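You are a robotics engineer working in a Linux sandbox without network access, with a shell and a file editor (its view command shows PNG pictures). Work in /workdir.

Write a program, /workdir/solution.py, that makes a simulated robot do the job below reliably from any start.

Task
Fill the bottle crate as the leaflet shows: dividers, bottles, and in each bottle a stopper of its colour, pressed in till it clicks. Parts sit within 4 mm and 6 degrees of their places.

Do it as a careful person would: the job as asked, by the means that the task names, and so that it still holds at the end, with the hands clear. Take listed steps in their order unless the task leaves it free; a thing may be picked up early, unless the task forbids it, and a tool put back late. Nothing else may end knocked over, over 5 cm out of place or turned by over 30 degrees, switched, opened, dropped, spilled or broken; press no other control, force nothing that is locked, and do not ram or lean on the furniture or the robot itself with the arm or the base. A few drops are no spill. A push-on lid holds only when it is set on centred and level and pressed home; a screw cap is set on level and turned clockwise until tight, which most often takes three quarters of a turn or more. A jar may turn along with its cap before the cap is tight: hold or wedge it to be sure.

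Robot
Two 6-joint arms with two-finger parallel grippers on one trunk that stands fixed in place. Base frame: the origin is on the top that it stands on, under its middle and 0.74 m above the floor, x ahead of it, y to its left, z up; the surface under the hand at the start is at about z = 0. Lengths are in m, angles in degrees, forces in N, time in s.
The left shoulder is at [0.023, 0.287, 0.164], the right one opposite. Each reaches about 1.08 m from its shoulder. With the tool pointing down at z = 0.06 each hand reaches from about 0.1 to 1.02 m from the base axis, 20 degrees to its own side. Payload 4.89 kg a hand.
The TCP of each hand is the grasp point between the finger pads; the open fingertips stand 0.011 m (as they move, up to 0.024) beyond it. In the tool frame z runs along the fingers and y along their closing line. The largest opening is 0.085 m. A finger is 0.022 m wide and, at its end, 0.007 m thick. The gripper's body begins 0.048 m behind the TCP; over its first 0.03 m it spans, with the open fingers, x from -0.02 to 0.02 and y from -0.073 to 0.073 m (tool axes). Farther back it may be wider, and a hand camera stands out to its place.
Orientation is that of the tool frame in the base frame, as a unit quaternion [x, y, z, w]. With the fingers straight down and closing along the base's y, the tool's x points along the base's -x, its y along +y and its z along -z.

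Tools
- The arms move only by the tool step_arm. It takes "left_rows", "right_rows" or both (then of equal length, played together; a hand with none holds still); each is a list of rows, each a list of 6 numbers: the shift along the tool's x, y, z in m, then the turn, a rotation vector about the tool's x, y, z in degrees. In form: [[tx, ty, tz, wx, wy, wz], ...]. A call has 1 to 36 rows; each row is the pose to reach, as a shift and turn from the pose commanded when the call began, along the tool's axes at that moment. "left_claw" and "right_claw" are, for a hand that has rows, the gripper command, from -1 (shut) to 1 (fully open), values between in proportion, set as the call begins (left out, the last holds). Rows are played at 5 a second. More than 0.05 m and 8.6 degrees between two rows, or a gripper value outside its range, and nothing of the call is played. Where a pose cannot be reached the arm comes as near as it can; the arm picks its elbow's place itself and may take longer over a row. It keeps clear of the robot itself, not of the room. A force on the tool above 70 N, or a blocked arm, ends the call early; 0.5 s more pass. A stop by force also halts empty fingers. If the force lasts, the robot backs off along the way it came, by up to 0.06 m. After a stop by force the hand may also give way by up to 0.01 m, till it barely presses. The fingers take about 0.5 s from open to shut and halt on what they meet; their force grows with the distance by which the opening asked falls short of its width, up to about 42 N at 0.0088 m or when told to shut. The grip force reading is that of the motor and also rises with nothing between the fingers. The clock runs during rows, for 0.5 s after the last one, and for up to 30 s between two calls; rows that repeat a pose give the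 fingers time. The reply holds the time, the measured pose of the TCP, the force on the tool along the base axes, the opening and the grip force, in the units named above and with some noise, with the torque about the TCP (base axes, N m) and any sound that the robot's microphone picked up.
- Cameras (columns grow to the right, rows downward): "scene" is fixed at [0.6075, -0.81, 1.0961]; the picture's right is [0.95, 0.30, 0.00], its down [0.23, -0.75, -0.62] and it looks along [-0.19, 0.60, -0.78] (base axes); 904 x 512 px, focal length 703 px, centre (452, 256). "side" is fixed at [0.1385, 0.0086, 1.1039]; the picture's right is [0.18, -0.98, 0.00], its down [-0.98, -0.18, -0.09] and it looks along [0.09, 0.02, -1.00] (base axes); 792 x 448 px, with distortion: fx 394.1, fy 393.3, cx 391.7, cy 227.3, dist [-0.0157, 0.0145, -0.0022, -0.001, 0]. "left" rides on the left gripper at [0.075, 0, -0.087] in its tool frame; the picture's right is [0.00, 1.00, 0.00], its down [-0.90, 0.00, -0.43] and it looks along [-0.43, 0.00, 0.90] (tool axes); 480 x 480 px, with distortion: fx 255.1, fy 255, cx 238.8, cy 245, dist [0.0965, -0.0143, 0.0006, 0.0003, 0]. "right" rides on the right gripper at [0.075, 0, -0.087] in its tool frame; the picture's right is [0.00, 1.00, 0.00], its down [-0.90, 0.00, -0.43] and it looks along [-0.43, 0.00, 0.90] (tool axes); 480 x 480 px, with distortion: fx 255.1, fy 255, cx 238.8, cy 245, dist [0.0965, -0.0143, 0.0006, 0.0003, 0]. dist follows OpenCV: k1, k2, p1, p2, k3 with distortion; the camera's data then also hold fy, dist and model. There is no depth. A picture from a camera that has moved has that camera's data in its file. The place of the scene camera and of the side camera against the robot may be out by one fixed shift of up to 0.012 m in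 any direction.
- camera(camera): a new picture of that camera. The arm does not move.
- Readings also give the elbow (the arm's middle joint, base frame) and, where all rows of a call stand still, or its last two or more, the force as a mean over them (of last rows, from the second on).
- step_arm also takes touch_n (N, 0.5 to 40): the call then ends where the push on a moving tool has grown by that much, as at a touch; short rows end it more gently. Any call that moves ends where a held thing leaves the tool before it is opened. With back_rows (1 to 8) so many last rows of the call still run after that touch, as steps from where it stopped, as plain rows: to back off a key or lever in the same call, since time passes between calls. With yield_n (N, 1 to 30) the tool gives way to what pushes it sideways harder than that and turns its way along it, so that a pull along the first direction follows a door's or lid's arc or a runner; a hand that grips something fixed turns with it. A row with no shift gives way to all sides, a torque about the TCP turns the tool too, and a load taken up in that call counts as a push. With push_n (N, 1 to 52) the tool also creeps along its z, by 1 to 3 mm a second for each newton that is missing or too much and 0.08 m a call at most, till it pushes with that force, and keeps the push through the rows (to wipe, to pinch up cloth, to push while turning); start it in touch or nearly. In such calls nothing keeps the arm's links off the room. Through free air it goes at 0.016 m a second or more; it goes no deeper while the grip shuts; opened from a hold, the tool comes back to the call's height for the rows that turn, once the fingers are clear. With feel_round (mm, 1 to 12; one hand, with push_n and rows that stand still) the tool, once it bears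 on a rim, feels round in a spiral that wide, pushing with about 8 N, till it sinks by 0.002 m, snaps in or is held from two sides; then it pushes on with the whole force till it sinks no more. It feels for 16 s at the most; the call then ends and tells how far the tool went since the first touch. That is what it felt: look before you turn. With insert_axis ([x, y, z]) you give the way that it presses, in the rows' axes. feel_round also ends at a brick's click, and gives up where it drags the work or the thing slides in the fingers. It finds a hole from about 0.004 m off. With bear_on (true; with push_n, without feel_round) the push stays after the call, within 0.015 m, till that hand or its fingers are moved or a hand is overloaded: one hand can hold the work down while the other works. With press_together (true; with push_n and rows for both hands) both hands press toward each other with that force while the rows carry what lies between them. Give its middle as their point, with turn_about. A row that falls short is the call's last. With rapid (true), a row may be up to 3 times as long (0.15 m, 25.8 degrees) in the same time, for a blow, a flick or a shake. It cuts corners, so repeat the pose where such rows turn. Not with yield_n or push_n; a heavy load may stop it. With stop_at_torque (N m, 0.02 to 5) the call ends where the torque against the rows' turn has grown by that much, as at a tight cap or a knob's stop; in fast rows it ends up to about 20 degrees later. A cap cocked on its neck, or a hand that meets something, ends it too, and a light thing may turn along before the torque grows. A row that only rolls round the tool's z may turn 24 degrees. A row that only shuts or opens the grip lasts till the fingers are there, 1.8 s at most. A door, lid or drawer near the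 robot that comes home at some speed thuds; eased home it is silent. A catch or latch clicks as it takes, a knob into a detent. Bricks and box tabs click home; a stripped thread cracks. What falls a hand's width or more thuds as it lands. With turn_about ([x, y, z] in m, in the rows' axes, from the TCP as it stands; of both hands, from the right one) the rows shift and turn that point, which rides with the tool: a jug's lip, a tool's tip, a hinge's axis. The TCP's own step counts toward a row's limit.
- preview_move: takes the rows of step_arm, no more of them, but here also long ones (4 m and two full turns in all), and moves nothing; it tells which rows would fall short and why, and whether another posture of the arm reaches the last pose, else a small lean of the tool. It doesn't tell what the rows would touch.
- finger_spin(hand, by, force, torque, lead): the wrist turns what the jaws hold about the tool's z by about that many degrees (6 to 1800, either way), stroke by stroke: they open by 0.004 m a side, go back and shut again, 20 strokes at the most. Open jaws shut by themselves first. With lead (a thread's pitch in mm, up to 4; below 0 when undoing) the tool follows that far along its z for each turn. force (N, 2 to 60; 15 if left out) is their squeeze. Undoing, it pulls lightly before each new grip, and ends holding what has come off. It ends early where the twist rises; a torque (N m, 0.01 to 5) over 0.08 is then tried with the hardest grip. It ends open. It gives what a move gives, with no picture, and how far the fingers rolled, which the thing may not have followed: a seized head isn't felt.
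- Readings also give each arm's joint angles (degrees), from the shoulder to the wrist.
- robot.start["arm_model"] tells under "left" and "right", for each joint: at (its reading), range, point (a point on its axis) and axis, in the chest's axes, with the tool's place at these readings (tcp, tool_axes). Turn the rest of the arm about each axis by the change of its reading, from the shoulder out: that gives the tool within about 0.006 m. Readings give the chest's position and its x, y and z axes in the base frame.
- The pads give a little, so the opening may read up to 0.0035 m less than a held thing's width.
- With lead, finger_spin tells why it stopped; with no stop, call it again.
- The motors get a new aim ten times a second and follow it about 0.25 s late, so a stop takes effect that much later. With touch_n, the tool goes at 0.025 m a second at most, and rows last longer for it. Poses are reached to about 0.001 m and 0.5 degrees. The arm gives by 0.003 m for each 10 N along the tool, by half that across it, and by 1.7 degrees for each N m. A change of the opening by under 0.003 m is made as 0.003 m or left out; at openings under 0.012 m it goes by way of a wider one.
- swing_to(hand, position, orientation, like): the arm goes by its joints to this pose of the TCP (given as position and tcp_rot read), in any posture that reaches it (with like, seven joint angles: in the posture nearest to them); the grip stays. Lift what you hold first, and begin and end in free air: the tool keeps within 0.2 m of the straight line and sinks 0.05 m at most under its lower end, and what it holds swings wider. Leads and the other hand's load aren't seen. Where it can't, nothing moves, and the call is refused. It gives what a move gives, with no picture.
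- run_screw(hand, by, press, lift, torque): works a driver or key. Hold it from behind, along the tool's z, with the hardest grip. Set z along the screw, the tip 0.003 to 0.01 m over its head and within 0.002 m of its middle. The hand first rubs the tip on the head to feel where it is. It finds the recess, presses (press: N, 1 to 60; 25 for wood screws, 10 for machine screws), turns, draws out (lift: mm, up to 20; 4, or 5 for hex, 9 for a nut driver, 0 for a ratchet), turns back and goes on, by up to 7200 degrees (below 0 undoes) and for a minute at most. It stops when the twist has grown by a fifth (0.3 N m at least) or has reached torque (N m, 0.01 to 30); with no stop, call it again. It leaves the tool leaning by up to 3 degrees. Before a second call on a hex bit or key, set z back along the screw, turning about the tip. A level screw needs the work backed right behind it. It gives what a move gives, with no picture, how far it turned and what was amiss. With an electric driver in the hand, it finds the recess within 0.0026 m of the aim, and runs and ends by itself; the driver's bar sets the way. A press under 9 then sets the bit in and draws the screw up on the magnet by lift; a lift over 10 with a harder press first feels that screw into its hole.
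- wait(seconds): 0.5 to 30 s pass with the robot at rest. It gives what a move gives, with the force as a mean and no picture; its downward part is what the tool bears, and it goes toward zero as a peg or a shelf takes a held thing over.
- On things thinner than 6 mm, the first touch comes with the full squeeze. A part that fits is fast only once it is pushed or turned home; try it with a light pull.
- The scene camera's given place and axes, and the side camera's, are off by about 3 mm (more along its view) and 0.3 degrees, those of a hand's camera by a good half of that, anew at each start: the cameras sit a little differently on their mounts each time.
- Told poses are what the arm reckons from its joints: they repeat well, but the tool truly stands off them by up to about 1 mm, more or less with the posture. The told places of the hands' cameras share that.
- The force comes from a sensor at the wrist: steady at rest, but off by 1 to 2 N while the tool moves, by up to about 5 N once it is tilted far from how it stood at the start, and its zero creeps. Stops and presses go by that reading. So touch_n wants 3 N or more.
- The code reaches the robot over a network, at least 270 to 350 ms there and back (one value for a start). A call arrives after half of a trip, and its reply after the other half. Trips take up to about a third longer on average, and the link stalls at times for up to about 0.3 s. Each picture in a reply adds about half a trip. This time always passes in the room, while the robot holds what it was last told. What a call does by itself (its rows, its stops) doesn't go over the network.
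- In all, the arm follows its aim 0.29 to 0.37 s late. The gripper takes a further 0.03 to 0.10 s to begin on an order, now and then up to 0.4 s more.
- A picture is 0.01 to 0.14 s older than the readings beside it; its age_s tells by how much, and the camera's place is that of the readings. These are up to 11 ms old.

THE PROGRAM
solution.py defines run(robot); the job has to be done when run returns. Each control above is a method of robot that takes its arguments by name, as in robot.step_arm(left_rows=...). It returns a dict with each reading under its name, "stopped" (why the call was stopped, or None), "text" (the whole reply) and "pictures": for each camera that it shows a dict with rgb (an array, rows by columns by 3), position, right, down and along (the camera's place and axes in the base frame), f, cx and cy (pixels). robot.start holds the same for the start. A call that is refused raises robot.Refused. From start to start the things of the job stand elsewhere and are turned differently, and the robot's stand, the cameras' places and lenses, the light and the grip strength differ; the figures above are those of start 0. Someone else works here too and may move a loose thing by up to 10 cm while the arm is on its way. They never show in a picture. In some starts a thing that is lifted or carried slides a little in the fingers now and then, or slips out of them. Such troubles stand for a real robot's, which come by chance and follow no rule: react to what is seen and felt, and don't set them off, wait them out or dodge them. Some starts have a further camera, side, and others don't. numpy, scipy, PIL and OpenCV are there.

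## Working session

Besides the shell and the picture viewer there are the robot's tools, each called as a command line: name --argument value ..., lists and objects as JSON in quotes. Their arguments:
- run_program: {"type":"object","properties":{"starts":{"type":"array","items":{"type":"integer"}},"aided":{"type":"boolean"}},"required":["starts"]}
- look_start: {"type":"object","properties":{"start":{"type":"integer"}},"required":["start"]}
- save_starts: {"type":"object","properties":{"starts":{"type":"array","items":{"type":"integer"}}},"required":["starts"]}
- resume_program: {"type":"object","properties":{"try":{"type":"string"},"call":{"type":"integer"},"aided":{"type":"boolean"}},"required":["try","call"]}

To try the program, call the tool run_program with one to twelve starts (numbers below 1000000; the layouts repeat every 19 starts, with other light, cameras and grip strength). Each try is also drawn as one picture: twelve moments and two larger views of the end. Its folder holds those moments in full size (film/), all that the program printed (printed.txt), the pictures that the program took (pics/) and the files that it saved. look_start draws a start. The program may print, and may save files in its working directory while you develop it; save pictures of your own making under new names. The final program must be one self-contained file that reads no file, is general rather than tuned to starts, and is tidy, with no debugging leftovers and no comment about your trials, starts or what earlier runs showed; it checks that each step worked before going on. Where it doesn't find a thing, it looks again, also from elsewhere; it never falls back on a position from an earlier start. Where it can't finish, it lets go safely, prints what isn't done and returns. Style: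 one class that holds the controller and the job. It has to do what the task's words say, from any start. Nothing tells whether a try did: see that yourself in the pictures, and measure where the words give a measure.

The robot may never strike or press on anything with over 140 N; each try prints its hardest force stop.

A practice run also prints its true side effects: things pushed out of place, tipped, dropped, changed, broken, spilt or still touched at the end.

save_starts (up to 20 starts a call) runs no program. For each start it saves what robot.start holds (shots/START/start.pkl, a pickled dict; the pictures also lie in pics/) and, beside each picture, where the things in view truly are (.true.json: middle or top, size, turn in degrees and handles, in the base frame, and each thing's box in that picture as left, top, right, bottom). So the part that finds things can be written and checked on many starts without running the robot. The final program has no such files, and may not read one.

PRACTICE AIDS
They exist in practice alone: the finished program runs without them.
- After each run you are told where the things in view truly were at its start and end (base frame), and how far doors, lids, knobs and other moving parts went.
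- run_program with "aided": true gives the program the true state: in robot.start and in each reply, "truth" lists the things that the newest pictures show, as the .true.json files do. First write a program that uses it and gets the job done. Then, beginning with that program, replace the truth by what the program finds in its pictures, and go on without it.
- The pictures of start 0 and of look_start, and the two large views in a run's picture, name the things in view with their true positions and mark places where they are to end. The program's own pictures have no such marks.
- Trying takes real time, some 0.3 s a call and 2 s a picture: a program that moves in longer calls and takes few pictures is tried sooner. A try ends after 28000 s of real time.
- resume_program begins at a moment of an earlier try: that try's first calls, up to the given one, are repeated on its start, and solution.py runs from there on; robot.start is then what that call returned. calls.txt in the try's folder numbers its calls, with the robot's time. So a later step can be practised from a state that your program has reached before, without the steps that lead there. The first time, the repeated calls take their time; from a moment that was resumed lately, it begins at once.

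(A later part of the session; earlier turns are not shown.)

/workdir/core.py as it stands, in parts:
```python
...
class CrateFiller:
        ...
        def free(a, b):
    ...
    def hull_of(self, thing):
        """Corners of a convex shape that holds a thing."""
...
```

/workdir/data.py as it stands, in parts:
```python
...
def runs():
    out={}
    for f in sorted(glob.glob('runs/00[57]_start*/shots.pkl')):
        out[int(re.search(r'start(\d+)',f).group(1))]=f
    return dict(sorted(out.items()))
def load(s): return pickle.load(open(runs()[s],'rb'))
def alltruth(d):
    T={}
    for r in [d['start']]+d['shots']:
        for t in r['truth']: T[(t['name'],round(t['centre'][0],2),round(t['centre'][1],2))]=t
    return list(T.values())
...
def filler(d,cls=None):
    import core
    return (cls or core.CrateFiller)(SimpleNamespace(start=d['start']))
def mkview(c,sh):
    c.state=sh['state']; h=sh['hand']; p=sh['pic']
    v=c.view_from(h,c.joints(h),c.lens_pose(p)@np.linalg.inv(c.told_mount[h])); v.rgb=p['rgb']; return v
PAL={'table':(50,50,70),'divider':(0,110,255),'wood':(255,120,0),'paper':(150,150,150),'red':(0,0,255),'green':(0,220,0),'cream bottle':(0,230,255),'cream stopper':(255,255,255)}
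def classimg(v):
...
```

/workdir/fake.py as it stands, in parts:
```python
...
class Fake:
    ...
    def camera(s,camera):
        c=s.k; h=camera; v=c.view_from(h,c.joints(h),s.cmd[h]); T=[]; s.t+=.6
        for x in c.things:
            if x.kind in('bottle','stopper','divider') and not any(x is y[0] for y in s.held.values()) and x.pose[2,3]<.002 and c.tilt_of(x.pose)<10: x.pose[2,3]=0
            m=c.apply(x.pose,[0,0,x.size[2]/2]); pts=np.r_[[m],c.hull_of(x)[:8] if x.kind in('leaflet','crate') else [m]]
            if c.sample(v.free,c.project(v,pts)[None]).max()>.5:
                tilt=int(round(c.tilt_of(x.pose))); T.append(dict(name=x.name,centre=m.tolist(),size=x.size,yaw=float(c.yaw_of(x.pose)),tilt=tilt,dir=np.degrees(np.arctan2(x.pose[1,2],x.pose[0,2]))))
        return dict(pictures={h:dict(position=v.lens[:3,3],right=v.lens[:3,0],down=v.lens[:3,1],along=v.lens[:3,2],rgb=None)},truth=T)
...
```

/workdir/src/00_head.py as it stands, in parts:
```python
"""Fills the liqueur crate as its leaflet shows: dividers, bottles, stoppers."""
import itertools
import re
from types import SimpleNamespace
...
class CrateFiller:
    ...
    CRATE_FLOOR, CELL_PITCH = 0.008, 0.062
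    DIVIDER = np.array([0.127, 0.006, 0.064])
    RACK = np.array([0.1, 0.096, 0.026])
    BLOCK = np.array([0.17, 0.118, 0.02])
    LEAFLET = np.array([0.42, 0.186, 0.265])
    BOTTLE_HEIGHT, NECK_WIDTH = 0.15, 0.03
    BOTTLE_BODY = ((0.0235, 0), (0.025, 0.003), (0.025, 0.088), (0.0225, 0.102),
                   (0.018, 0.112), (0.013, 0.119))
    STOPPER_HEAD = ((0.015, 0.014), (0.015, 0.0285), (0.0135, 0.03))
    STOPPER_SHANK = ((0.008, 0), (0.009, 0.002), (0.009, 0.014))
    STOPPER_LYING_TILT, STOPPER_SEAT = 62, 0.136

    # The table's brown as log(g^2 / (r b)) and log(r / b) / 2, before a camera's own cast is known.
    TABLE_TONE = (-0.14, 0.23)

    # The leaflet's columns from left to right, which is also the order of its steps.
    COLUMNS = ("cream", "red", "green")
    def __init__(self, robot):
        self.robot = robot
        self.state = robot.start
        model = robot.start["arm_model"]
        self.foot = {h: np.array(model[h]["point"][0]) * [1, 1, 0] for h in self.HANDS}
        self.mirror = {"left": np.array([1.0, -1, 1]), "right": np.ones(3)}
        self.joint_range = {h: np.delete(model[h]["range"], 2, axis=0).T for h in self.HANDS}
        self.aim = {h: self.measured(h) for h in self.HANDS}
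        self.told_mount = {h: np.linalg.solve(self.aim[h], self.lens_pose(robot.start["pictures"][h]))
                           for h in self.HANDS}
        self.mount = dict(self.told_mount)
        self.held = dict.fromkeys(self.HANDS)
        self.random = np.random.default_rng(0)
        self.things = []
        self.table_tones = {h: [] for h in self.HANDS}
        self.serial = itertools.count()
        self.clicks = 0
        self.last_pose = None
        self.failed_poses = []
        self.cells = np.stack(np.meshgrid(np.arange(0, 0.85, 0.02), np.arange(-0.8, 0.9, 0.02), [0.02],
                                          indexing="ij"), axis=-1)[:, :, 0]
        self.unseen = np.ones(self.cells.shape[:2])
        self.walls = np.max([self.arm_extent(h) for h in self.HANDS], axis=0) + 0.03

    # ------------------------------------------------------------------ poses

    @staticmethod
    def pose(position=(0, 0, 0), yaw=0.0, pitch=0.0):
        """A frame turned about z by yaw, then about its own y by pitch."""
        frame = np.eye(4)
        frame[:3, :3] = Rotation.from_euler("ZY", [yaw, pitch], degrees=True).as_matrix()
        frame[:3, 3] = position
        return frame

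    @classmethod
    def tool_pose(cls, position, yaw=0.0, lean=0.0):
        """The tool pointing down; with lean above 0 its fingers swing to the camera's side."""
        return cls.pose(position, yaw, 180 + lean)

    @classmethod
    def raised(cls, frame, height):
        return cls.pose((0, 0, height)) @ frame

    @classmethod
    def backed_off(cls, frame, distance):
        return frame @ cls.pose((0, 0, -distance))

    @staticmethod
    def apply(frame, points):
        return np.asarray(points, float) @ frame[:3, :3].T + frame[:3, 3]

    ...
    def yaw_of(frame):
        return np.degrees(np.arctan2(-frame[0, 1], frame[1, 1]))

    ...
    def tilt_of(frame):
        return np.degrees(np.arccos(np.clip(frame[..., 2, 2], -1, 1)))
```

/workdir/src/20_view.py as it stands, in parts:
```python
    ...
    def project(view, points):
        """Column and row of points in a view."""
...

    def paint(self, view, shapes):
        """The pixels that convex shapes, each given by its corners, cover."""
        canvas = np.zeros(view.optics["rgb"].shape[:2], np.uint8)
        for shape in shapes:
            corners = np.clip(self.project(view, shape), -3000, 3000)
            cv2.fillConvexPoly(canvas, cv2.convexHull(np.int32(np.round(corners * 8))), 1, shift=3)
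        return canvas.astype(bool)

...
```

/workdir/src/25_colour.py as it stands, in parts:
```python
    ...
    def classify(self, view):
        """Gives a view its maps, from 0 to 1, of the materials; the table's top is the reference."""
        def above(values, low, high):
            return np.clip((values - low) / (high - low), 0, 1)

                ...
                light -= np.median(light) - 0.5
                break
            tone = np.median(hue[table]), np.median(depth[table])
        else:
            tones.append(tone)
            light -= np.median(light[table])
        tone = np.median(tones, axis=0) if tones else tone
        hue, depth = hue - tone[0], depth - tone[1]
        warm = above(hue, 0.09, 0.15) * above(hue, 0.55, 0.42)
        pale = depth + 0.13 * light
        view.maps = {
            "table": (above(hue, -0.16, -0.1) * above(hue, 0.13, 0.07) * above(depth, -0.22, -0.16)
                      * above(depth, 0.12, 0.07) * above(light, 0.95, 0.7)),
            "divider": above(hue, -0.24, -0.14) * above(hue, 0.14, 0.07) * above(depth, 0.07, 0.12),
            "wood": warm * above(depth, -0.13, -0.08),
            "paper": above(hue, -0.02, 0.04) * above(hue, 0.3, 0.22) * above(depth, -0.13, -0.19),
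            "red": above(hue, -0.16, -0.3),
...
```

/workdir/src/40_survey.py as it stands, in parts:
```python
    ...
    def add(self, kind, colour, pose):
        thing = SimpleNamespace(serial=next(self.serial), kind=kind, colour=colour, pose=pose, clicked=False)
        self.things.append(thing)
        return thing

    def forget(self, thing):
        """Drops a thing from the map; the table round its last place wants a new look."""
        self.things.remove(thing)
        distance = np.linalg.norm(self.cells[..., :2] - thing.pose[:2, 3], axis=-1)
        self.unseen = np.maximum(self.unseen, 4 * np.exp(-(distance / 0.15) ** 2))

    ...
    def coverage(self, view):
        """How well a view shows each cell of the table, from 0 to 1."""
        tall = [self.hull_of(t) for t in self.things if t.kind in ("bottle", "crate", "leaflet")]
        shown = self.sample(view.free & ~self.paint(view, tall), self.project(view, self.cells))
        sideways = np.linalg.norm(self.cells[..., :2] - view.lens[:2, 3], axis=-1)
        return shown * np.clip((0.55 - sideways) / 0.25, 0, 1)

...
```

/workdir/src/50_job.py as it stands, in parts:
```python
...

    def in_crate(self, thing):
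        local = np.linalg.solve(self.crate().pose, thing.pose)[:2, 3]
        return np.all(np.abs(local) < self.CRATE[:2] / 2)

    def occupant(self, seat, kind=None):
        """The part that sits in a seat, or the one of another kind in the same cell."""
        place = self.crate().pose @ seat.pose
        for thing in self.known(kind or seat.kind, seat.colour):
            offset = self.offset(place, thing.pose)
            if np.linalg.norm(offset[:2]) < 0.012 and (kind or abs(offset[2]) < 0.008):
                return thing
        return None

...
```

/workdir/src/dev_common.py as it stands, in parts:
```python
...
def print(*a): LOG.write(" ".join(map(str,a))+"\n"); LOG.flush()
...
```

View /workdir/v/m.png

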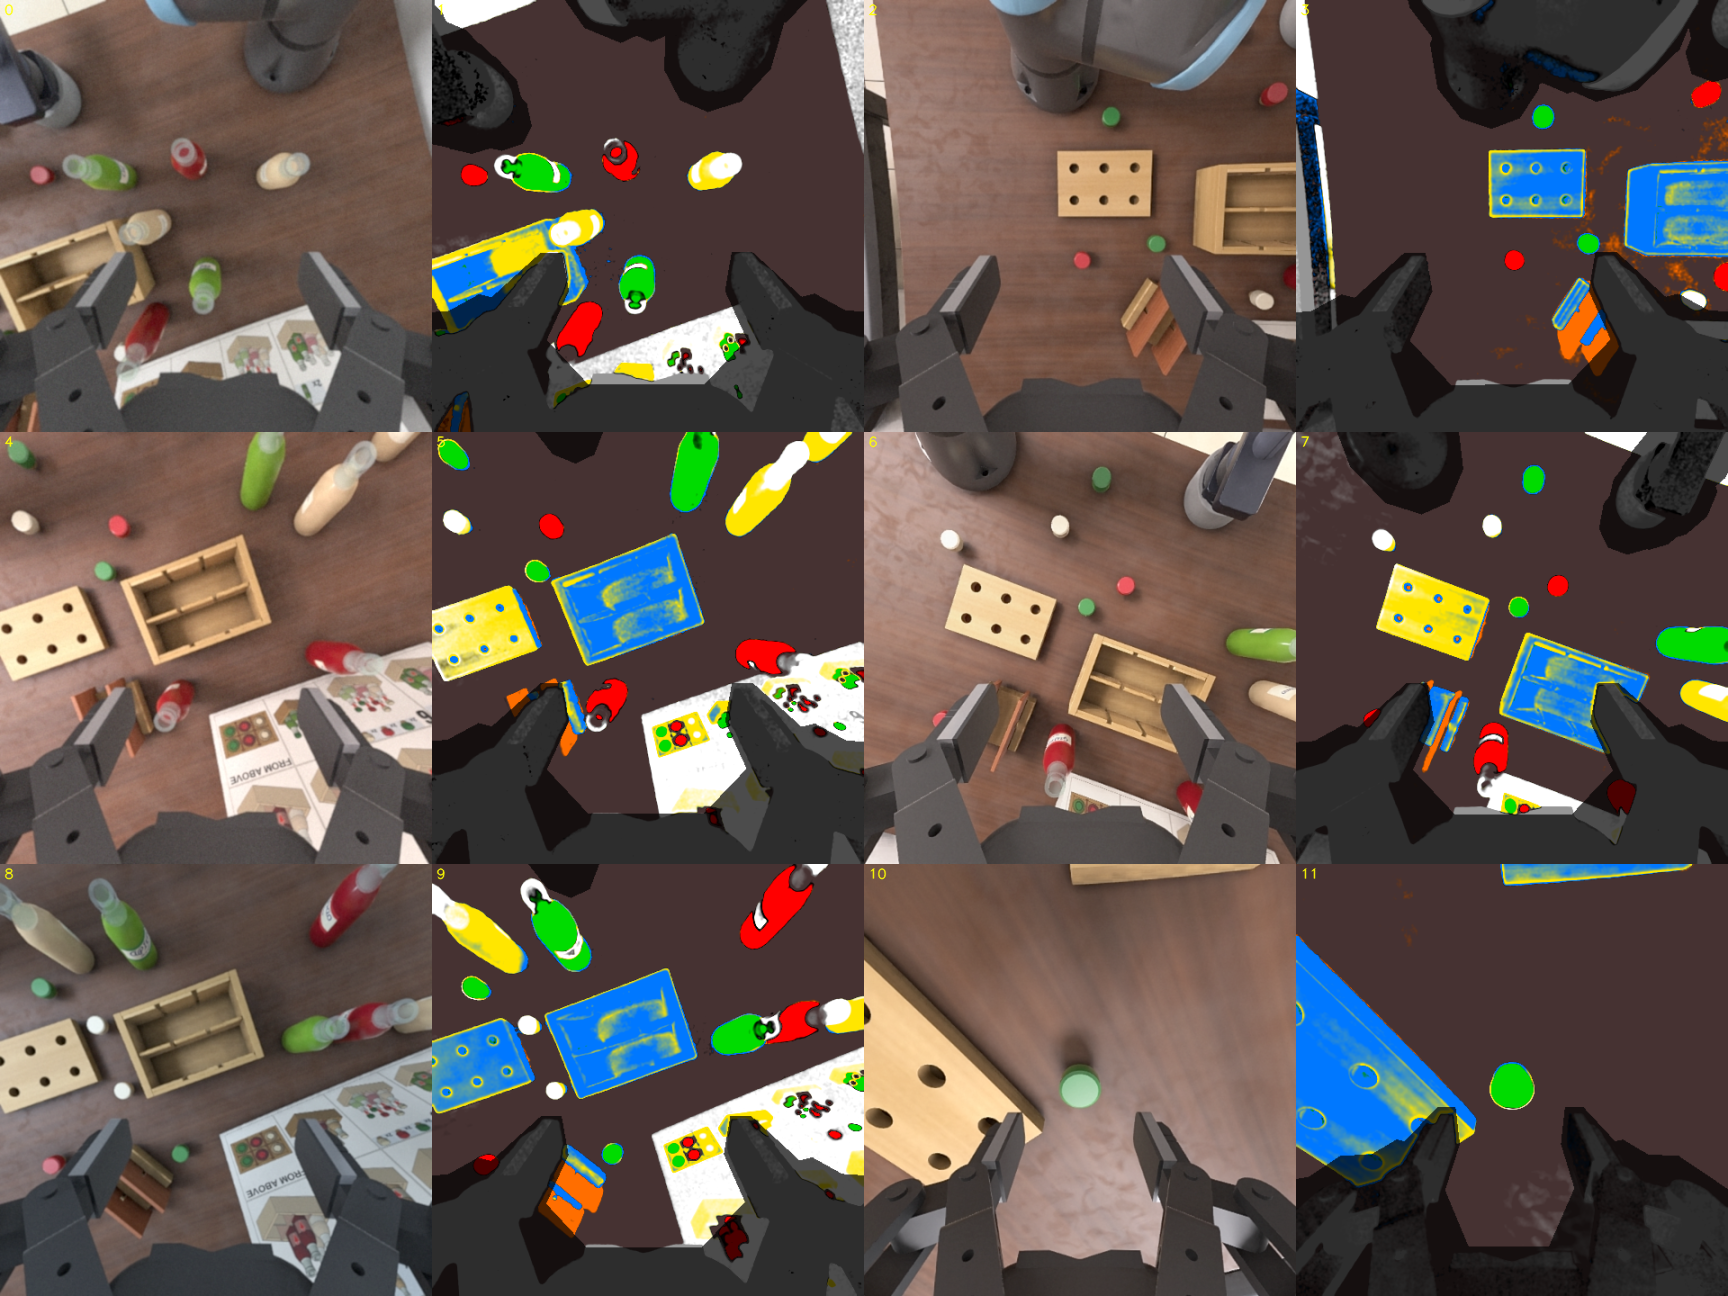

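```bash
cd /workdir && python3 - <<'EOF'
s=open('src/25_colour.py').read()
old=s[s.index("        warm = above(hue"):]
new='''        brown = above(hue, 0.14, 0.07)
        view.maps = {
            "table": (brown * above(hue, -0.16, -0.1) * above(depth, -0.22, -0.16)
                      * above(depth, 0.14, 0.09) * above(light, 0.95, 0.7)),
            "divider": brown * above(hue, -0.24, -0.14) * above(depth, 0.09, 0.14),
            "wood": (1 - brown) * above(hue, 0.55, 0.42) * above(depth, -0.15, -0.09),
            "paper": above(hue, -0.02, 0.04) * above(hue, 0.3, 0.22) * above(depth, -0.11, -0.18),
            "cream": (1 - brown) * above(hue, 0.4, 0.3) * above(depth, 0.0, -0.08) * above(light, 0, 0.3),
            "red": above(hue, -0.16, -0.3),
            "green": above(hue, 0.4, 0.55)}
'''
s=s.replace(old,new); open('src/25_colour.py','w').write(s)
s=open('data.py').read()
s=s.replace("'cream bottle':(0,230,255),'cream stopper':(255,255,255)","'cream':(255,255,255)"); open('data.py','w').write(s)
s=open('src/20_view.py').read()
old=s[s.index("    def paint(self"):s.index("    @staticmethod\n    def sample")]
new='''    @staticmethod
    def fill(canvas, pixels, value):
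        corners = np.int32(np.round(np.clip(pixels, -3000, 3000) * 16))
        cv2.fillConvexPoly(canvas, cv2.convexHull(corners), value, shift=4)

    def paint(self, view, shapes):
        """The pixels that convex shapes, each given by its corners, cover."""
        canvas = np.zeros(view.optics["rgb"].shape[:2], np.uint8)
        for shape in shapes:
            if np.max((shape - view.lens[:3, 3]) @ view.lens[:3, 2]) > 0:
                self.fill(canvas, self.project(view, shape), 1)
        return canvas.astype(bool)

'''
s=s.replace(old,new); open('src/20_view.py','w').write(s)
s=open('src/40_survey.py').read()
s=s.replace('tall = [self.hull_of(t) for t in self.things if t.kind in ("bottle", "crate", "leaflet")]','tall = self.shapes_of(t for t in self.things if t.kind in ("bottle", "crate", "leaflet"))')
s=s.replace("thing = SimpleNamespace(serial=next(self.serial), kind=kind, colour=colour, pose=pose, clicked=False)","thing = SimpleNamespace(serial=next(self.serial), kind=kind, colour=colour, pose=pose,\n                                quality=0, clicked=False)")
open('src/40_survey.py','w').write(s)
s=open('src/00_head.py').read()
s=s.replace("import itertools\n","import functools\nimport itertools\n")
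s=s.replace("        self.things = []\n","        self.things = []\n        self.views = []\n")
open('src/00_head.py','w').write(s)
s=open('fake.py').read()
s=s.replace("c.hull_of(x)[:8]","c.shapes_of([x])[0]"); open('fake.py','w').write(s)
EOF
cat > src/30_find.py <<'EOF'

    # ------------------------------------------------------------------ shapes

    @classmethod
    @functools.cache
    def pieces_of(cls, kind, colour):
        """A thing as convex pieces, each (corners, material); the first one is the main one."""
        def lathe(rings):
            turns = np.linspace(0, 2 * np.pi, 16, endpoint=False)
            return np.array([(r * np.cos(t), r * np.sin(t), z) for r, z in rings for t in turns])

        def box(size, left=-0.5, right=0.5, low=0):
            return size * np.array(list(itertools.product((left, right), (-0.5, 0.5), (low, 1))))

        if kind == "bottle":
            return [(lathe(cls.BOTTLE_BODY), "wood" if colour == "cream" else colour),
                    (lathe(cls.BOTTLE_NECK), "paper")]
        if kind == "stopper":
            return [(lathe(cls.STOPPER_HEAD), colour), (lathe(cls.STOPPER_SHANK), "wood")]
        if kind == "divider":
            return [(box(cls.DIVIDER, *part), "divider")
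                    for part in ((-0.5, 0.5, 0.5), (-0.5, -0.03), (0.03, 0.5))]
        if kind == "leaflet":
            return [(cls.LEAFLET * [(x, y - 0.5, y) for x in np.linspace(-0.5, 0.5, 5)
                                    for y in np.linspace(0, 1, 5)], "paper")]
        return [(box(getattr(cls, kind.upper())), "wood")]

    def shapes_of(self, things):
        return [self.apply(thing.pose, corners) for thing in things
                for corners, _ in self.pieces_of(thing.kind, thing.colour)]

    def middle_of(self, thing):
        return self.shapes_of([thing])[0].mean(axis=0)

    def resting_poses(self, kind):
        """The ways in which a thing rests on a top; the usual one comes first."""
        return {"bottle": [self.pose(), self.pose((0, 0, 0.025), 0, 90)],
                "stopper": [self.pose(), self.pose((0, 0, 0.03), 0, 180), self.pose((0, 0, 0.015), 0, 90),
                            self.pose((0, 0, 0.0065), 0, self.STOPPER_LYING_TILT)],
                "divider": [self.pose((0, 0, self.RACK_FLOOR)),
                            self.pose((0, 0, 0.003), 0, 90) @ self.pose(yaw=90)]}.get(kind, [self.pose()])

    # ------------------------------------------------------------------ finding things by their outlines

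    def clues(self, view, thing):
        """What a view says for each of a thing's materials, pixel by pixel, from -1 to 1.

        Pixels that the robot or another known thing accounts for say nothing.
        """
        others = [t for t in self.things if t is not thing]
        covered = np.uint8(self.paint(view, self.shapes_of(others)))
        open_view = view.free & ~cv2.dilate(covered, np.ones((3, 3))).astype(bool)
        votes = []
        for _, material in self.pieces_of(thing.kind, thing.colour):
            alike = [t for t in others if t.kind == "leaflet" or any(
                {m, material} <= {"wood", "cream", "paper"} or m == material
                for _, m in self.pieces_of(t.kind, t.colour))]
            claimed = cv2.dilate(np.uint8(self.paint(view, self.shapes_of(alike))), np.ones((5, 5)))
            own = view.maps[material] * (view.free & (claimed == 0))
            votes.append(np.float32(own - view.maps["table"] * open_view))
        return SimpleNamespace(view=view, votes=votes, covered=view.free & ~open_view,
                               known=open_view | (votes[0] > 0.5))

    def outlines(self, view, thing, poses):
        """For each pose: a window of the picture, the piece seen at each of its pixels, the whole area."""
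        pieces = [corners @ poses[:, :3, :3].transpose(0, 2, 1) + poses[:, None, :3, 3]
                  for corners, _ in self.pieces_of(thing.kind, thing.colour)]
        orders = np.argsort([-np.linalg.norm(p.mean(axis=1) - view.lens[:3, 3], axis=1) for p in pieces], axis=0)
        pixels = [self.project(view, piece) for piece in pieces]
        size = view.free.shape[::-1]
        lows = np.clip(np.min([p.min(axis=1) for p in pixels], axis=0) - 7, 0, np.subtract(size, 1)).astype(int)
        highs = np.clip(np.max([p.max(axis=1) for p in pixels], axis=0) + 8, 1, size).astype(int)
        for index, (low, high) in enumerate(zip(lows, highs)):
            labels = np.zeros((high - low)[::-1], np.uint8)
            for piece in orders[:, index]:
                self.fill(labels, pixels[piece][index] - low, int(piece) + 1)
            yield (slice(low[1], high[1]), slice(low[0], high[0])), labels

    def support(self, thing, poses, clues):
        """The sum of the votes within a thing's outline, for each pose."""
        totals = np.zeros(len(poses))
        for clue in clues:
            for index, (window, labels) in enumerate(self.outlines(clue.view, thing, poses)):
                totals[index] += sum(np.einsum("ij,ij->", votes[window], labels == piece)
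                                     for piece, votes in enumerate(clue.votes, 1))
        return totals

    def judge(self, thing, clues):
        """How well a thing shows at its pose: share seen, and mean votes inside and just outside."""
        seen, inside, outside = 0, [], []
        for clue in clues:
            window, labels = next(self.outlines(clue.view, thing, thing.pose[None]))
            whole = np.clip(self.project(clue.view, self.shapes_of([thing])[0]), -3000, 3000)
            main = self.paint(clue.view, self.shapes_of([thing])[:1])[window]
            known = clue.known[window]
            seen = max(seen, np.sum(main & known) / (cv2.contourArea(cv2.convexHull(np.float32(whole))) + 9))
            gap = cv2.distanceTransform(np.uint8(labels == 0), cv2.DIST_L2, 3)
            band = (gap > 2.5) & (gap < 7) & clue.view.free[window]
            inside += list(clue.votes[0][window][main & known & (labels != 2) | (labels == 1) & known])
            outside += list((clue.votes[0][window] - 0.5 * (clue.covered[window] & ~known))[band])
        return SimpleNamespace(seen=min(seen, 1), inside=np.mean(inside or 0), outside=np.mean(outside or 0))

    def guesses(self, thing, view, pixel, count):
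        """Random resting poses in which a thing would cover a pixel."""
        optics = view.optics
        matrix = np.array([[optics["f"], 0, optics["cx"]], [0, optics.get("fy", optics["f"]), optics["cy"]], [0, 0, 1]])
        flat = cv2.undistortPoints(np.float64([[pixel]]), matrix, np.array(optics.get("dist", np.zeros(5))))
        ray = view.lens[:3, :3] @ np.r_[flat.ravel(), 1]
        corners = self.pieces_of(thing.kind, thing.colour)[0][0]
        rests = self.resting_poses(thing.kind)
        poses = np.array([rests[index % len(rests)] for index in range(count)])
        yaws = self.random.uniform(*(-115, -65) if thing.kind == "leaflet" else (-180, 180), count)
        poses = self.shifted(poses, np.zeros((count, 3)), yaws, np.zeros(3))
        shares = self.random.dirichlet(np.full(len(corners), 3 / len(corners)), count)
        points = np.einsum("nij,nj->ni", poses[:, :3, :3], shares @ corners) + poses[:, :3, 3]
        reach = (points[:, 2:] - view.lens[2, 3]) / min(ray[2], -0.1)
        poses[:, :3, 3] += (view.lens[:3, 3] + reach * ray - points) * (1, 1, 0)
        return poses

    @staticmethod
    def shifted(poses, shifts, yaws, pivot):
        """Poses turned about the upright through a point of their own frame, and shifted."""
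        turns = Rotation.from_euler("z", yaws[:, None], degrees=True).as_matrix()
        result = np.array(np.broadcast_to(poses, (len(yaws), 4, 4)))
        arm = result[:, :3, :3] @ pivot
        result[:, :3, :3] = turns @ result[:, :3, :3]
        result[:, :3, 3] += shifts + arm - result[:, :3, :3] @ pivot
        return result

    def settle(self, thing, poses, clues, rounds=range(6)):
        """Gives a thing the best pose that random steps lead to from these. Returns its support."""
        corners = self.pieces_of(thing.kind, thing.colour)[0][0]
        size = np.ptp(corners, axis=0).max()
        totals = self.support(thing, poses, clues)
        levels = np.round(self.tilt_of(poses))
        best = (-np.inf, None)
        for level in np.unique(levels):
            pool, scores = poses[levels == level], totals[levels == level]
            for step in rounds:
                keep = np.argsort(-scores)[:3]
                spread = 0.55 ** step
                fresh = self.shifted(np.resize(pool[keep], (30, 4, 4)),
                                     self.random.normal(size=(30, 3)) * (1, 1, 0) * spread * min(0.2 * size, 0.03),
                                     self.random.normal(size=30) * spread * min(1.2 / size, 30), corners.mean(axis=0))
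                pool, scores = np.r_[pool[keep], fresh], np.r_[scores[keep], self.support(thing, fresh, clues)]
            score = scores.max() * (0.94 if level else 1)
            if score > best[0]:
                best = score, pool[np.argmax(scores)]
        thing.pose = best[1]
        return best[0]

    def convincing(self, thing, verdict):
        least = {"leaflet": 0.15, "stopper": 0.8}.get(thing.kind, 0.55)
        return verdict.seen > least and verdict.inside > 0.5 and verdict.outside < -0.35

    def showing(self, thing, views):
        """The views that have a thing's middle within their frame."""
        return [view for view in views
                if np.all(np.abs(self.project(view, self.middle_of(thing)) / view.free.shape[::-1] - 0.5)
                          < (0.8 if thing.kind == "leaflet" else 0.5))]

    def discover(self, view, kinds):
        """Adds the things of these kinds, all of one material, that no known thing accounts for."""
        samples = [SimpleNamespace(kind=kind, colour=colour) for kind, colour in kinds]
        tried = np.zeros(view.free.shape, np.uint8)
        for _ in range(8):
            clues = [self.clues(view, sample) for sample in samples]
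            patches = cv2.morphologyEx(np.uint8(clues[0].votes[0] > 0.5), cv2.MORPH_CLOSE, np.ones((3, 3)))
            beside_ground = cv2.dilate(np.uint8((view.maps["table"] > 0.8) | clues[0].covered), np.ones((25, 25)))
            depth = cv2.distanceTransform(patches, cv2.DIST_L2, 3) * (tried == 0) * beside_ground
            pixel = cv2.minMaxLoc(depth)[3]
            if depth.max() < {"divider": 1.8, "leaflet": 9}.get(kinds[0][0], 4.5):
                return
            cv2.circle(tried, pixel, int(4 * depth.max()) + 12, 1, -1)
            found = []
            for sample, clue in zip(samples, clues):
                poses = self.guesses(sample, view, pixel, 160)
                poses = poses[np.all((poses[:, :2, 3] > (-0.08, -0.9)) & (poses[:, :2, 3] < 0.9), axis=1)]
                if len(poses):
                    score = self.settle(sample, poses, [clue])
                    verdict = self.judge(sample, [clue])
                    if self.convincing(sample, verdict):
                        found.append((score * (1 - verdict.outside), verdict, sample))
            if found:
                _, verdict, sample = max(found, key=lambda entry: entry[0])
                thing = self.add(sample.kind, sample.colour, sample.pose)
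                thing.quality = self.quality(thing, view, verdict)

    def quality(self, thing, view, verdict):
        return verdict.seen * verdict.inside / np.linalg.norm(self.middle_of(thing) - view.lens[:3, 3])

    def recheck(self, view, thing):
        """Forgets a thing that is plainly not at its place; a better view improves its pose."""
        clues = [self.clues(view, thing)]
        verdict = self.judge(thing, clues)
        if verdict.seen < (0.15 if thing.kind == "leaflet" else 0.4):
            return
        if verdict.inside < 0.6 or self.quality(thing, view, verdict) > 1.1 * thing.quality:
            before, old = thing.pose, verdict
            self.settle(thing, before[None], clues, range(1, 6))
            verdict = self.judge(thing, clues)
            if self.convincing(thing, verdict):
                thing.quality = self.quality(thing, view, verdict)
            elif old.inside < 0.1:
                self.forget(thing)
            else:
                thing.pose = before

    def study(self, view):
        self.classify(view)
        held = [load.thing for load in self.held.values() if load]
        for thing in list(self.things):
            if thing not in held and not self.in_crate(thing) and self.showing(thing, [view]):
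                self.recheck(view, thing)
        groups = [[("bottle", "red")], [("bottle", "green")], [("divider", None)],
                  [("crate", None), ("block", None), ("rack", None), ("bottle", "cream")], [("leaflet", None)]]
        for kinds in groups + [[("stopper", colour)] for colour in self.COLUMNS]:
            self.discover(view, kinds)
EOF
python3 - <<'EOF'
s=open('/workdir/src/00_head.py').read()
s=s.replace("    STOPPER_HEAD =","    BOTTLE_NECK = ((0.013, 0.119), (0.015, 0.142), (0.015, 0.15))\n    STOPPER_HEAD =")
s=s.replace("    BLOCK =","    RACK_FLOOR = 0.012\n    BLOCK =")
open('/workdir/src/00_head.py','w').write(s)
s=open('/workdir/src/50_job.py').read()
old=s[s.index("    def in_crate(self"):s.index("    def occupant")]
s=s.replace(old,'''    def in_crate(self, thing):
        return any(np.all(np.abs(np.linalg.solve(crate.pose, thing.pose)[:2, 3]) < self.CRATE[:2] / 2)
                   for crate in self.known("crate") if crate is not thing)

''')
open('/workdir/src/50_job.py','w').write(s)
EOF
./mk truth; cat >> data.py <<'EOF'
def compare(c,T):
    """matches things with truth: returns list of (name, err mm, tilt pair), missing, ghosts"""
    out=[];miss=[];used=[]
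    for t in T:
        w=t['name'].split(); kind=w[-1]; col=w[0] if kind in('bottle','stopper') else None
        C=[x for x in c.known(kind,col) if x not in used]
        d=[np.array(t['centre'])-c.apply(x.pose,[0,0,t['size'][2]/2]) for x in C]
        n=[np.linalg.norm(v) for v in d]
        if C and min(n)<(0.08 if kind=='leaflet' else 0.03):
            i=int(np.argmin(n)); x=C[i]; used.append(x)
            out.append((kind,col,np.round(-d[i]*1e3,1),round(float((c.yaw_of(x.pose)-t['yaw']+90)%180-90),1),int(round(c.tilt_of(x.pose))),t['tilt'],x))
        else: miss.append((t['name'],t['centre'][:2]))
    return out,miss,[(x.kind,x.colour,np.round(x.pose[:2,3],2).tolist(),int(c.tilt_of(x.pose))) for x in c.things if x not in used]
def overlay(c,v,things=None):
    im=np.ascontiguousarray(np.uint8(255*(v.rgb[...,::-1]/255)**0.8))
    for x in things or c.things:
        for sh in c.shapes_of([x]):
            if np.max((sh-v.lens[:3,3])@v.lens[:3,2])>0:
                cv2.polylines(im,[cv2.convexHull(np.int32(np.clip(c.project(v,sh),-3000,3000)*16))],True,(255,255,0) if x.kind!='stopper' else (255,0,255),1,cv2.LINE_AA,4)
    return im
EOF
cat > t_find.py <<'EOF'
from data import *; from mont import montage
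import sys,time
from multiprocessing import Pool
def one(s):
    d=load(s); c=filler(d); T=alltruth(d); ims=[]; t0=time.process_time(); log=[]
    sv=[x for x in d['shots'] if x['tag'] in('first','survey')]
    for k,sh in enumerate(d['shots'] if ALL else sv):
        v=mkview(c,sh); before=list(c.things); c.study(v); ims.append(overlay(c,v))
        out,miss,gh=compare(c,T)
        new=[g for g,x in zip(gh,[x for x in c.things if x not in [o[-1] for o in out]]) if x not in before]
        if new: log.append(f'   {k} ghost {new}')
        if k==len(sv)-1 or k==len(d['shots'])-1:
            log.append(f"{s} after {k}: cpu {time.process_time()-t0:.0f} miss {miss} ghosts {gh} off {[(o[0],o[2].tolist(),o[3],o[4],o[5]) for o in out if np.linalg.norm(o[2])>(8 if o[0]!='leaflet' else 12) or abs(o[4]-o[5])>5]}")
    for i,im in enumerate(ims): cv2.imwrite(f'v/f{s}_{i}.png',im)
    return '\n'.join(log)
ALL='all' in sys.argv
S=[int(a) for a in sys.argv[1:] if a!='all'] or list(runs())
with Pool(2) as p:
    for r in p.imap(one,S): print(r,flush=True)
EOF
export OMP_NUM_THREADS=1; python3 t_find.py 0 4; python3 mont.py v/m.png 4 1 v/f4_[0-7].png
```

```text
   0 ghost [('bottle', 'green', [0.12, 0.12], 89), ('bottle', 'cream', [0.36, -0.21], 89)]
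   1 ghost [('stopper', 'cream', [0.59, -0.09], 0)]
0 after 7: cpu 5 miss [] ghosts [('divider', None, [0.55, -0.21], 0), ('bottle', 'cream', [0.36, -0.21], 89), ('stopper', 'cream', [0.59, -0.09], 0)] off [('stopper', [1.3, -0.9, 2.0], -1.7, 0, 62)]
   0 ghost [('bottle', 'cream', [0.48, -0.17], 89)]
   5 ghost [('leaflet', None, [0.83, -0.39], 0)]
4 after 7: cpu 5 miss [] ghosts [('bottle', 'cream', [0.48, -0.17], 89), ('leaflet', None, [0.83, -0.39], 0)] off []
```

View /workdir/v/m.png

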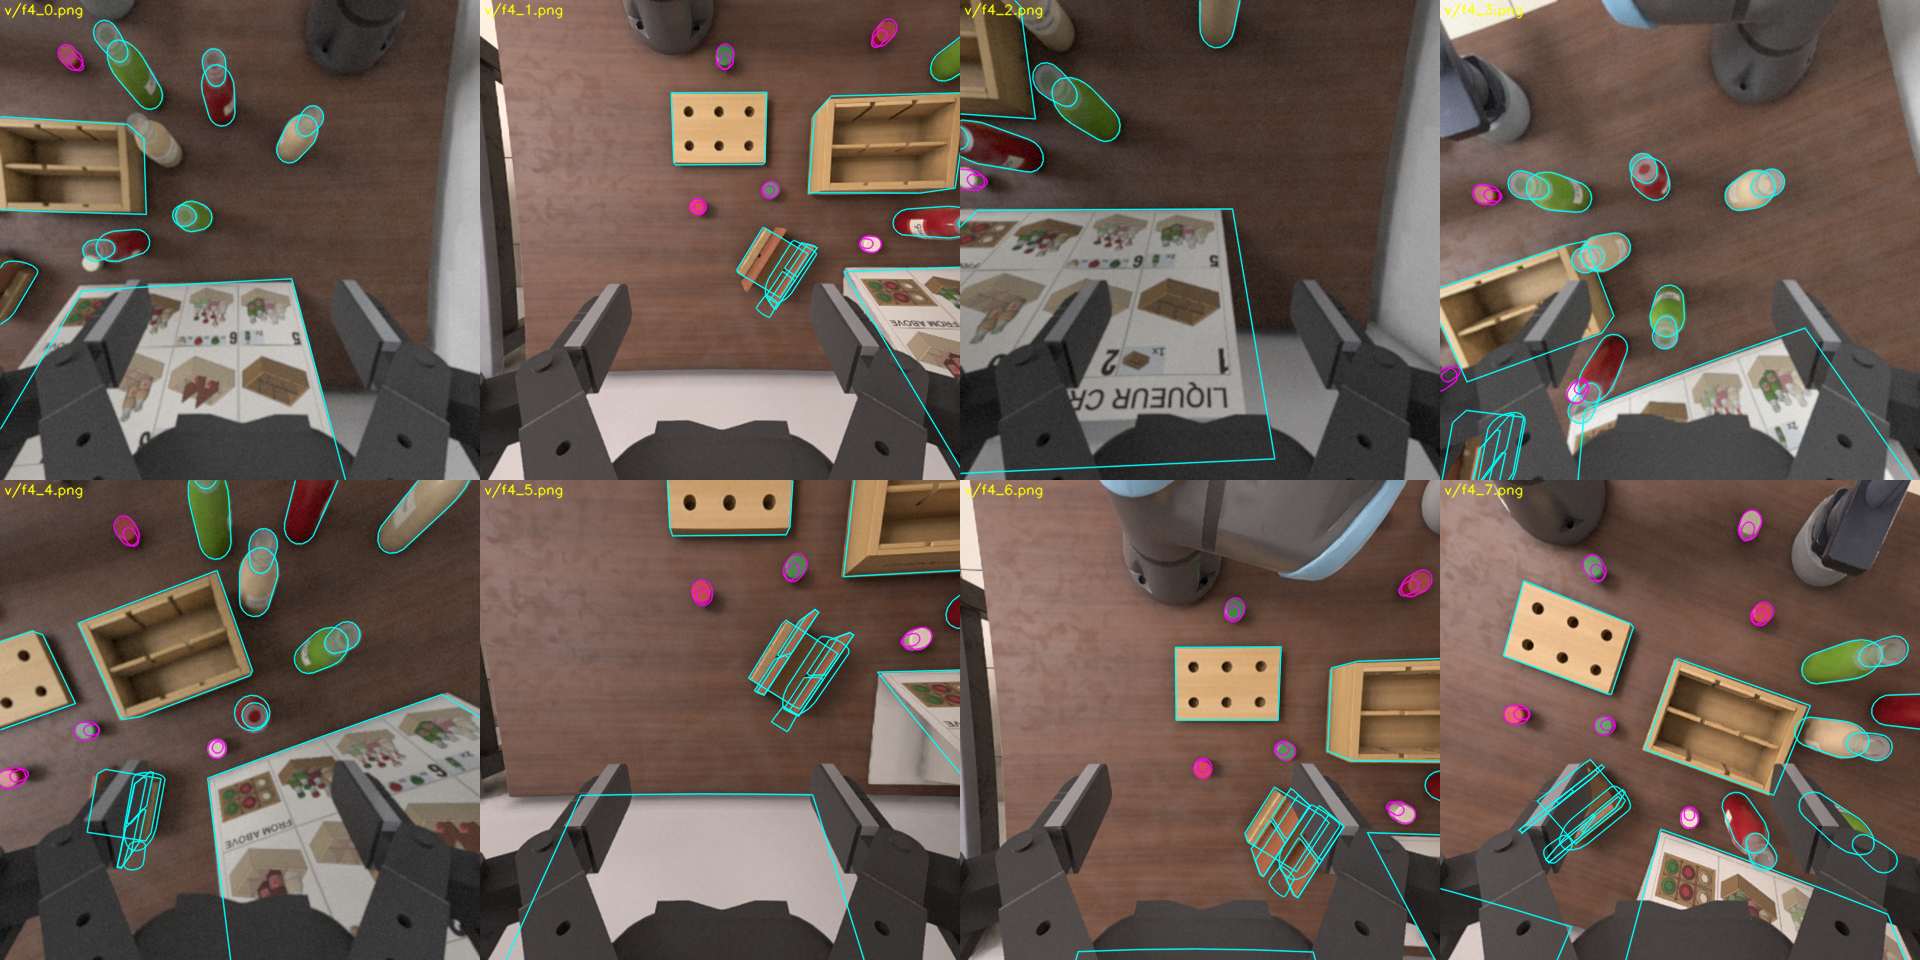

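```bash
cd /workdir && ls -la . src && wc -l src/*.py && cat mk
```

```text
.:
total 244
drwxr-xr-x  9 agent agent  4096 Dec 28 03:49 .
drwxr-xr-x 22 root  root   4096 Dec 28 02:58 ..
drwxr-xr-x  2 agent agent  4096 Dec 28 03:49 __pycache__
-rw-r--r--  1 agent agent  1006 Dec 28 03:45 anaprobe.py
-rw-r--r--  1 agent agent  1479 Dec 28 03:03 base.py
-rw-r--r--  1 agent agent  1250 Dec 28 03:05 cam.py
-rw-r--r--  1 agent agent 66384 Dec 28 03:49 core.py
-rw-r--r--  1 agent agent  2471 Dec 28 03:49 data.py
-rw-r--r--  1 agent agent  4891 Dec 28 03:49 fake.py
-rw-r--r--  1 agent agent   851 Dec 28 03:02 lay.py
-rw-r--r--  1 agent agent     0 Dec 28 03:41 log.txt
-rwxr-xr-x  1 agent agent   221 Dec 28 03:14 mk
-rw-r--r--  1 agent agent   869 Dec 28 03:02 mont.py
drwxr-xr-x  2 agent agent  4096 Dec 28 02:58 pics
drwxr-xr-x 23 agent agent  4096 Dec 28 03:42 runs
drwxr-xr-x 21 agent agent  4096 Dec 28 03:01 shots
-rw-r--r--  1 agent agent 71404 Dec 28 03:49 solution.py
drwxr-xr-x  2 agent agent  4096 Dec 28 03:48 src
drwxr-xr-x  3 agent agent  4096 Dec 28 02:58 start0
-rw-r--r--  1 agent agent   294 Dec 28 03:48 t_cls.py
-rw-r--r--  1 agent agent  1879 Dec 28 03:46 t_col.py
-rw-r--r--  1 agent agent  1104 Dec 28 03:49 t_find.py
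-rw-r--r--  1 agent agent   939 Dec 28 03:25 t_mask.py
-rw-r--r--  1 agent agent   871 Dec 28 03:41 t_path.py
-rw-r--r--  1 agent agent  1564 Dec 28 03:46 t_plot.py
-rw-r--r--  1 agent agent  1099 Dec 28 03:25 t_tip.py
drwxr-xr-x  2 agent agent  4096 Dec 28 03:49 v

src:
total 116
drwxr-xr-x 2 agent agent  4096 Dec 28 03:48 .
drwxr-xr-x 9 agent agent  4096 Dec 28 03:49 ..
-rw-r--r-- 1 agent agent  4911 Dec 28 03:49 00_head.py
-rw-r--r-- 1 agent agent 23009 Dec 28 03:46 10_arm.py
-rw-r--r-- 1 agent agent  4693 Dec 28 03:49 20_view.py
-rw-r--r-- 1 agent agent  1907 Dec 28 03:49 25_colour.py
-rw-r--r-- 1 agent agent 12674 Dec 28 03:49 30_find.py
-rw-r--r-- 1 agent agent  4670 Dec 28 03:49 40_survey.py
-rw-r--r-- 1 agent agent 14520 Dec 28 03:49 50_job.py
-rw-r--r-- 1 agent agent  3407 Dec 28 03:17 dev_collect.py
-rw-r--r-- 1 agent agent  2820 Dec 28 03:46 dev_common.py
-rw-r--r-- 1 agent agent  1418 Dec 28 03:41 dev_probe.py
-rw-r--r-- 1 agent agent  5020 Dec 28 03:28 dev_truth.py
-rw-r--r-- 1 agent agent  2339 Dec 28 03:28 dev_truth_only.py
  126 src/00_head.py
  427 src/10_arm.py
   87 src/20_view.py
   34 src/25_colour.py
  218 src/30_find.py
   92 src/40_survey.py
  268 src/50_job.py
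   57 src/dev_collect.py
   45 src/dev_common.py
   23 src/dev_probe.py
   79 src/dev_truth.py
   38 src/dev_truth_only.py
 1494 total
#!/bin/bash
# usage: ./mk [devtail]
cd /workdir
cat src/[0-8]*.py > core.py
if [ -n "$1" ]; then cat core.py src/dev_$1.py > solution.py; else cat core.py src/90_run.py > solution.py; fi
python3 -m py_compile solution.py
```

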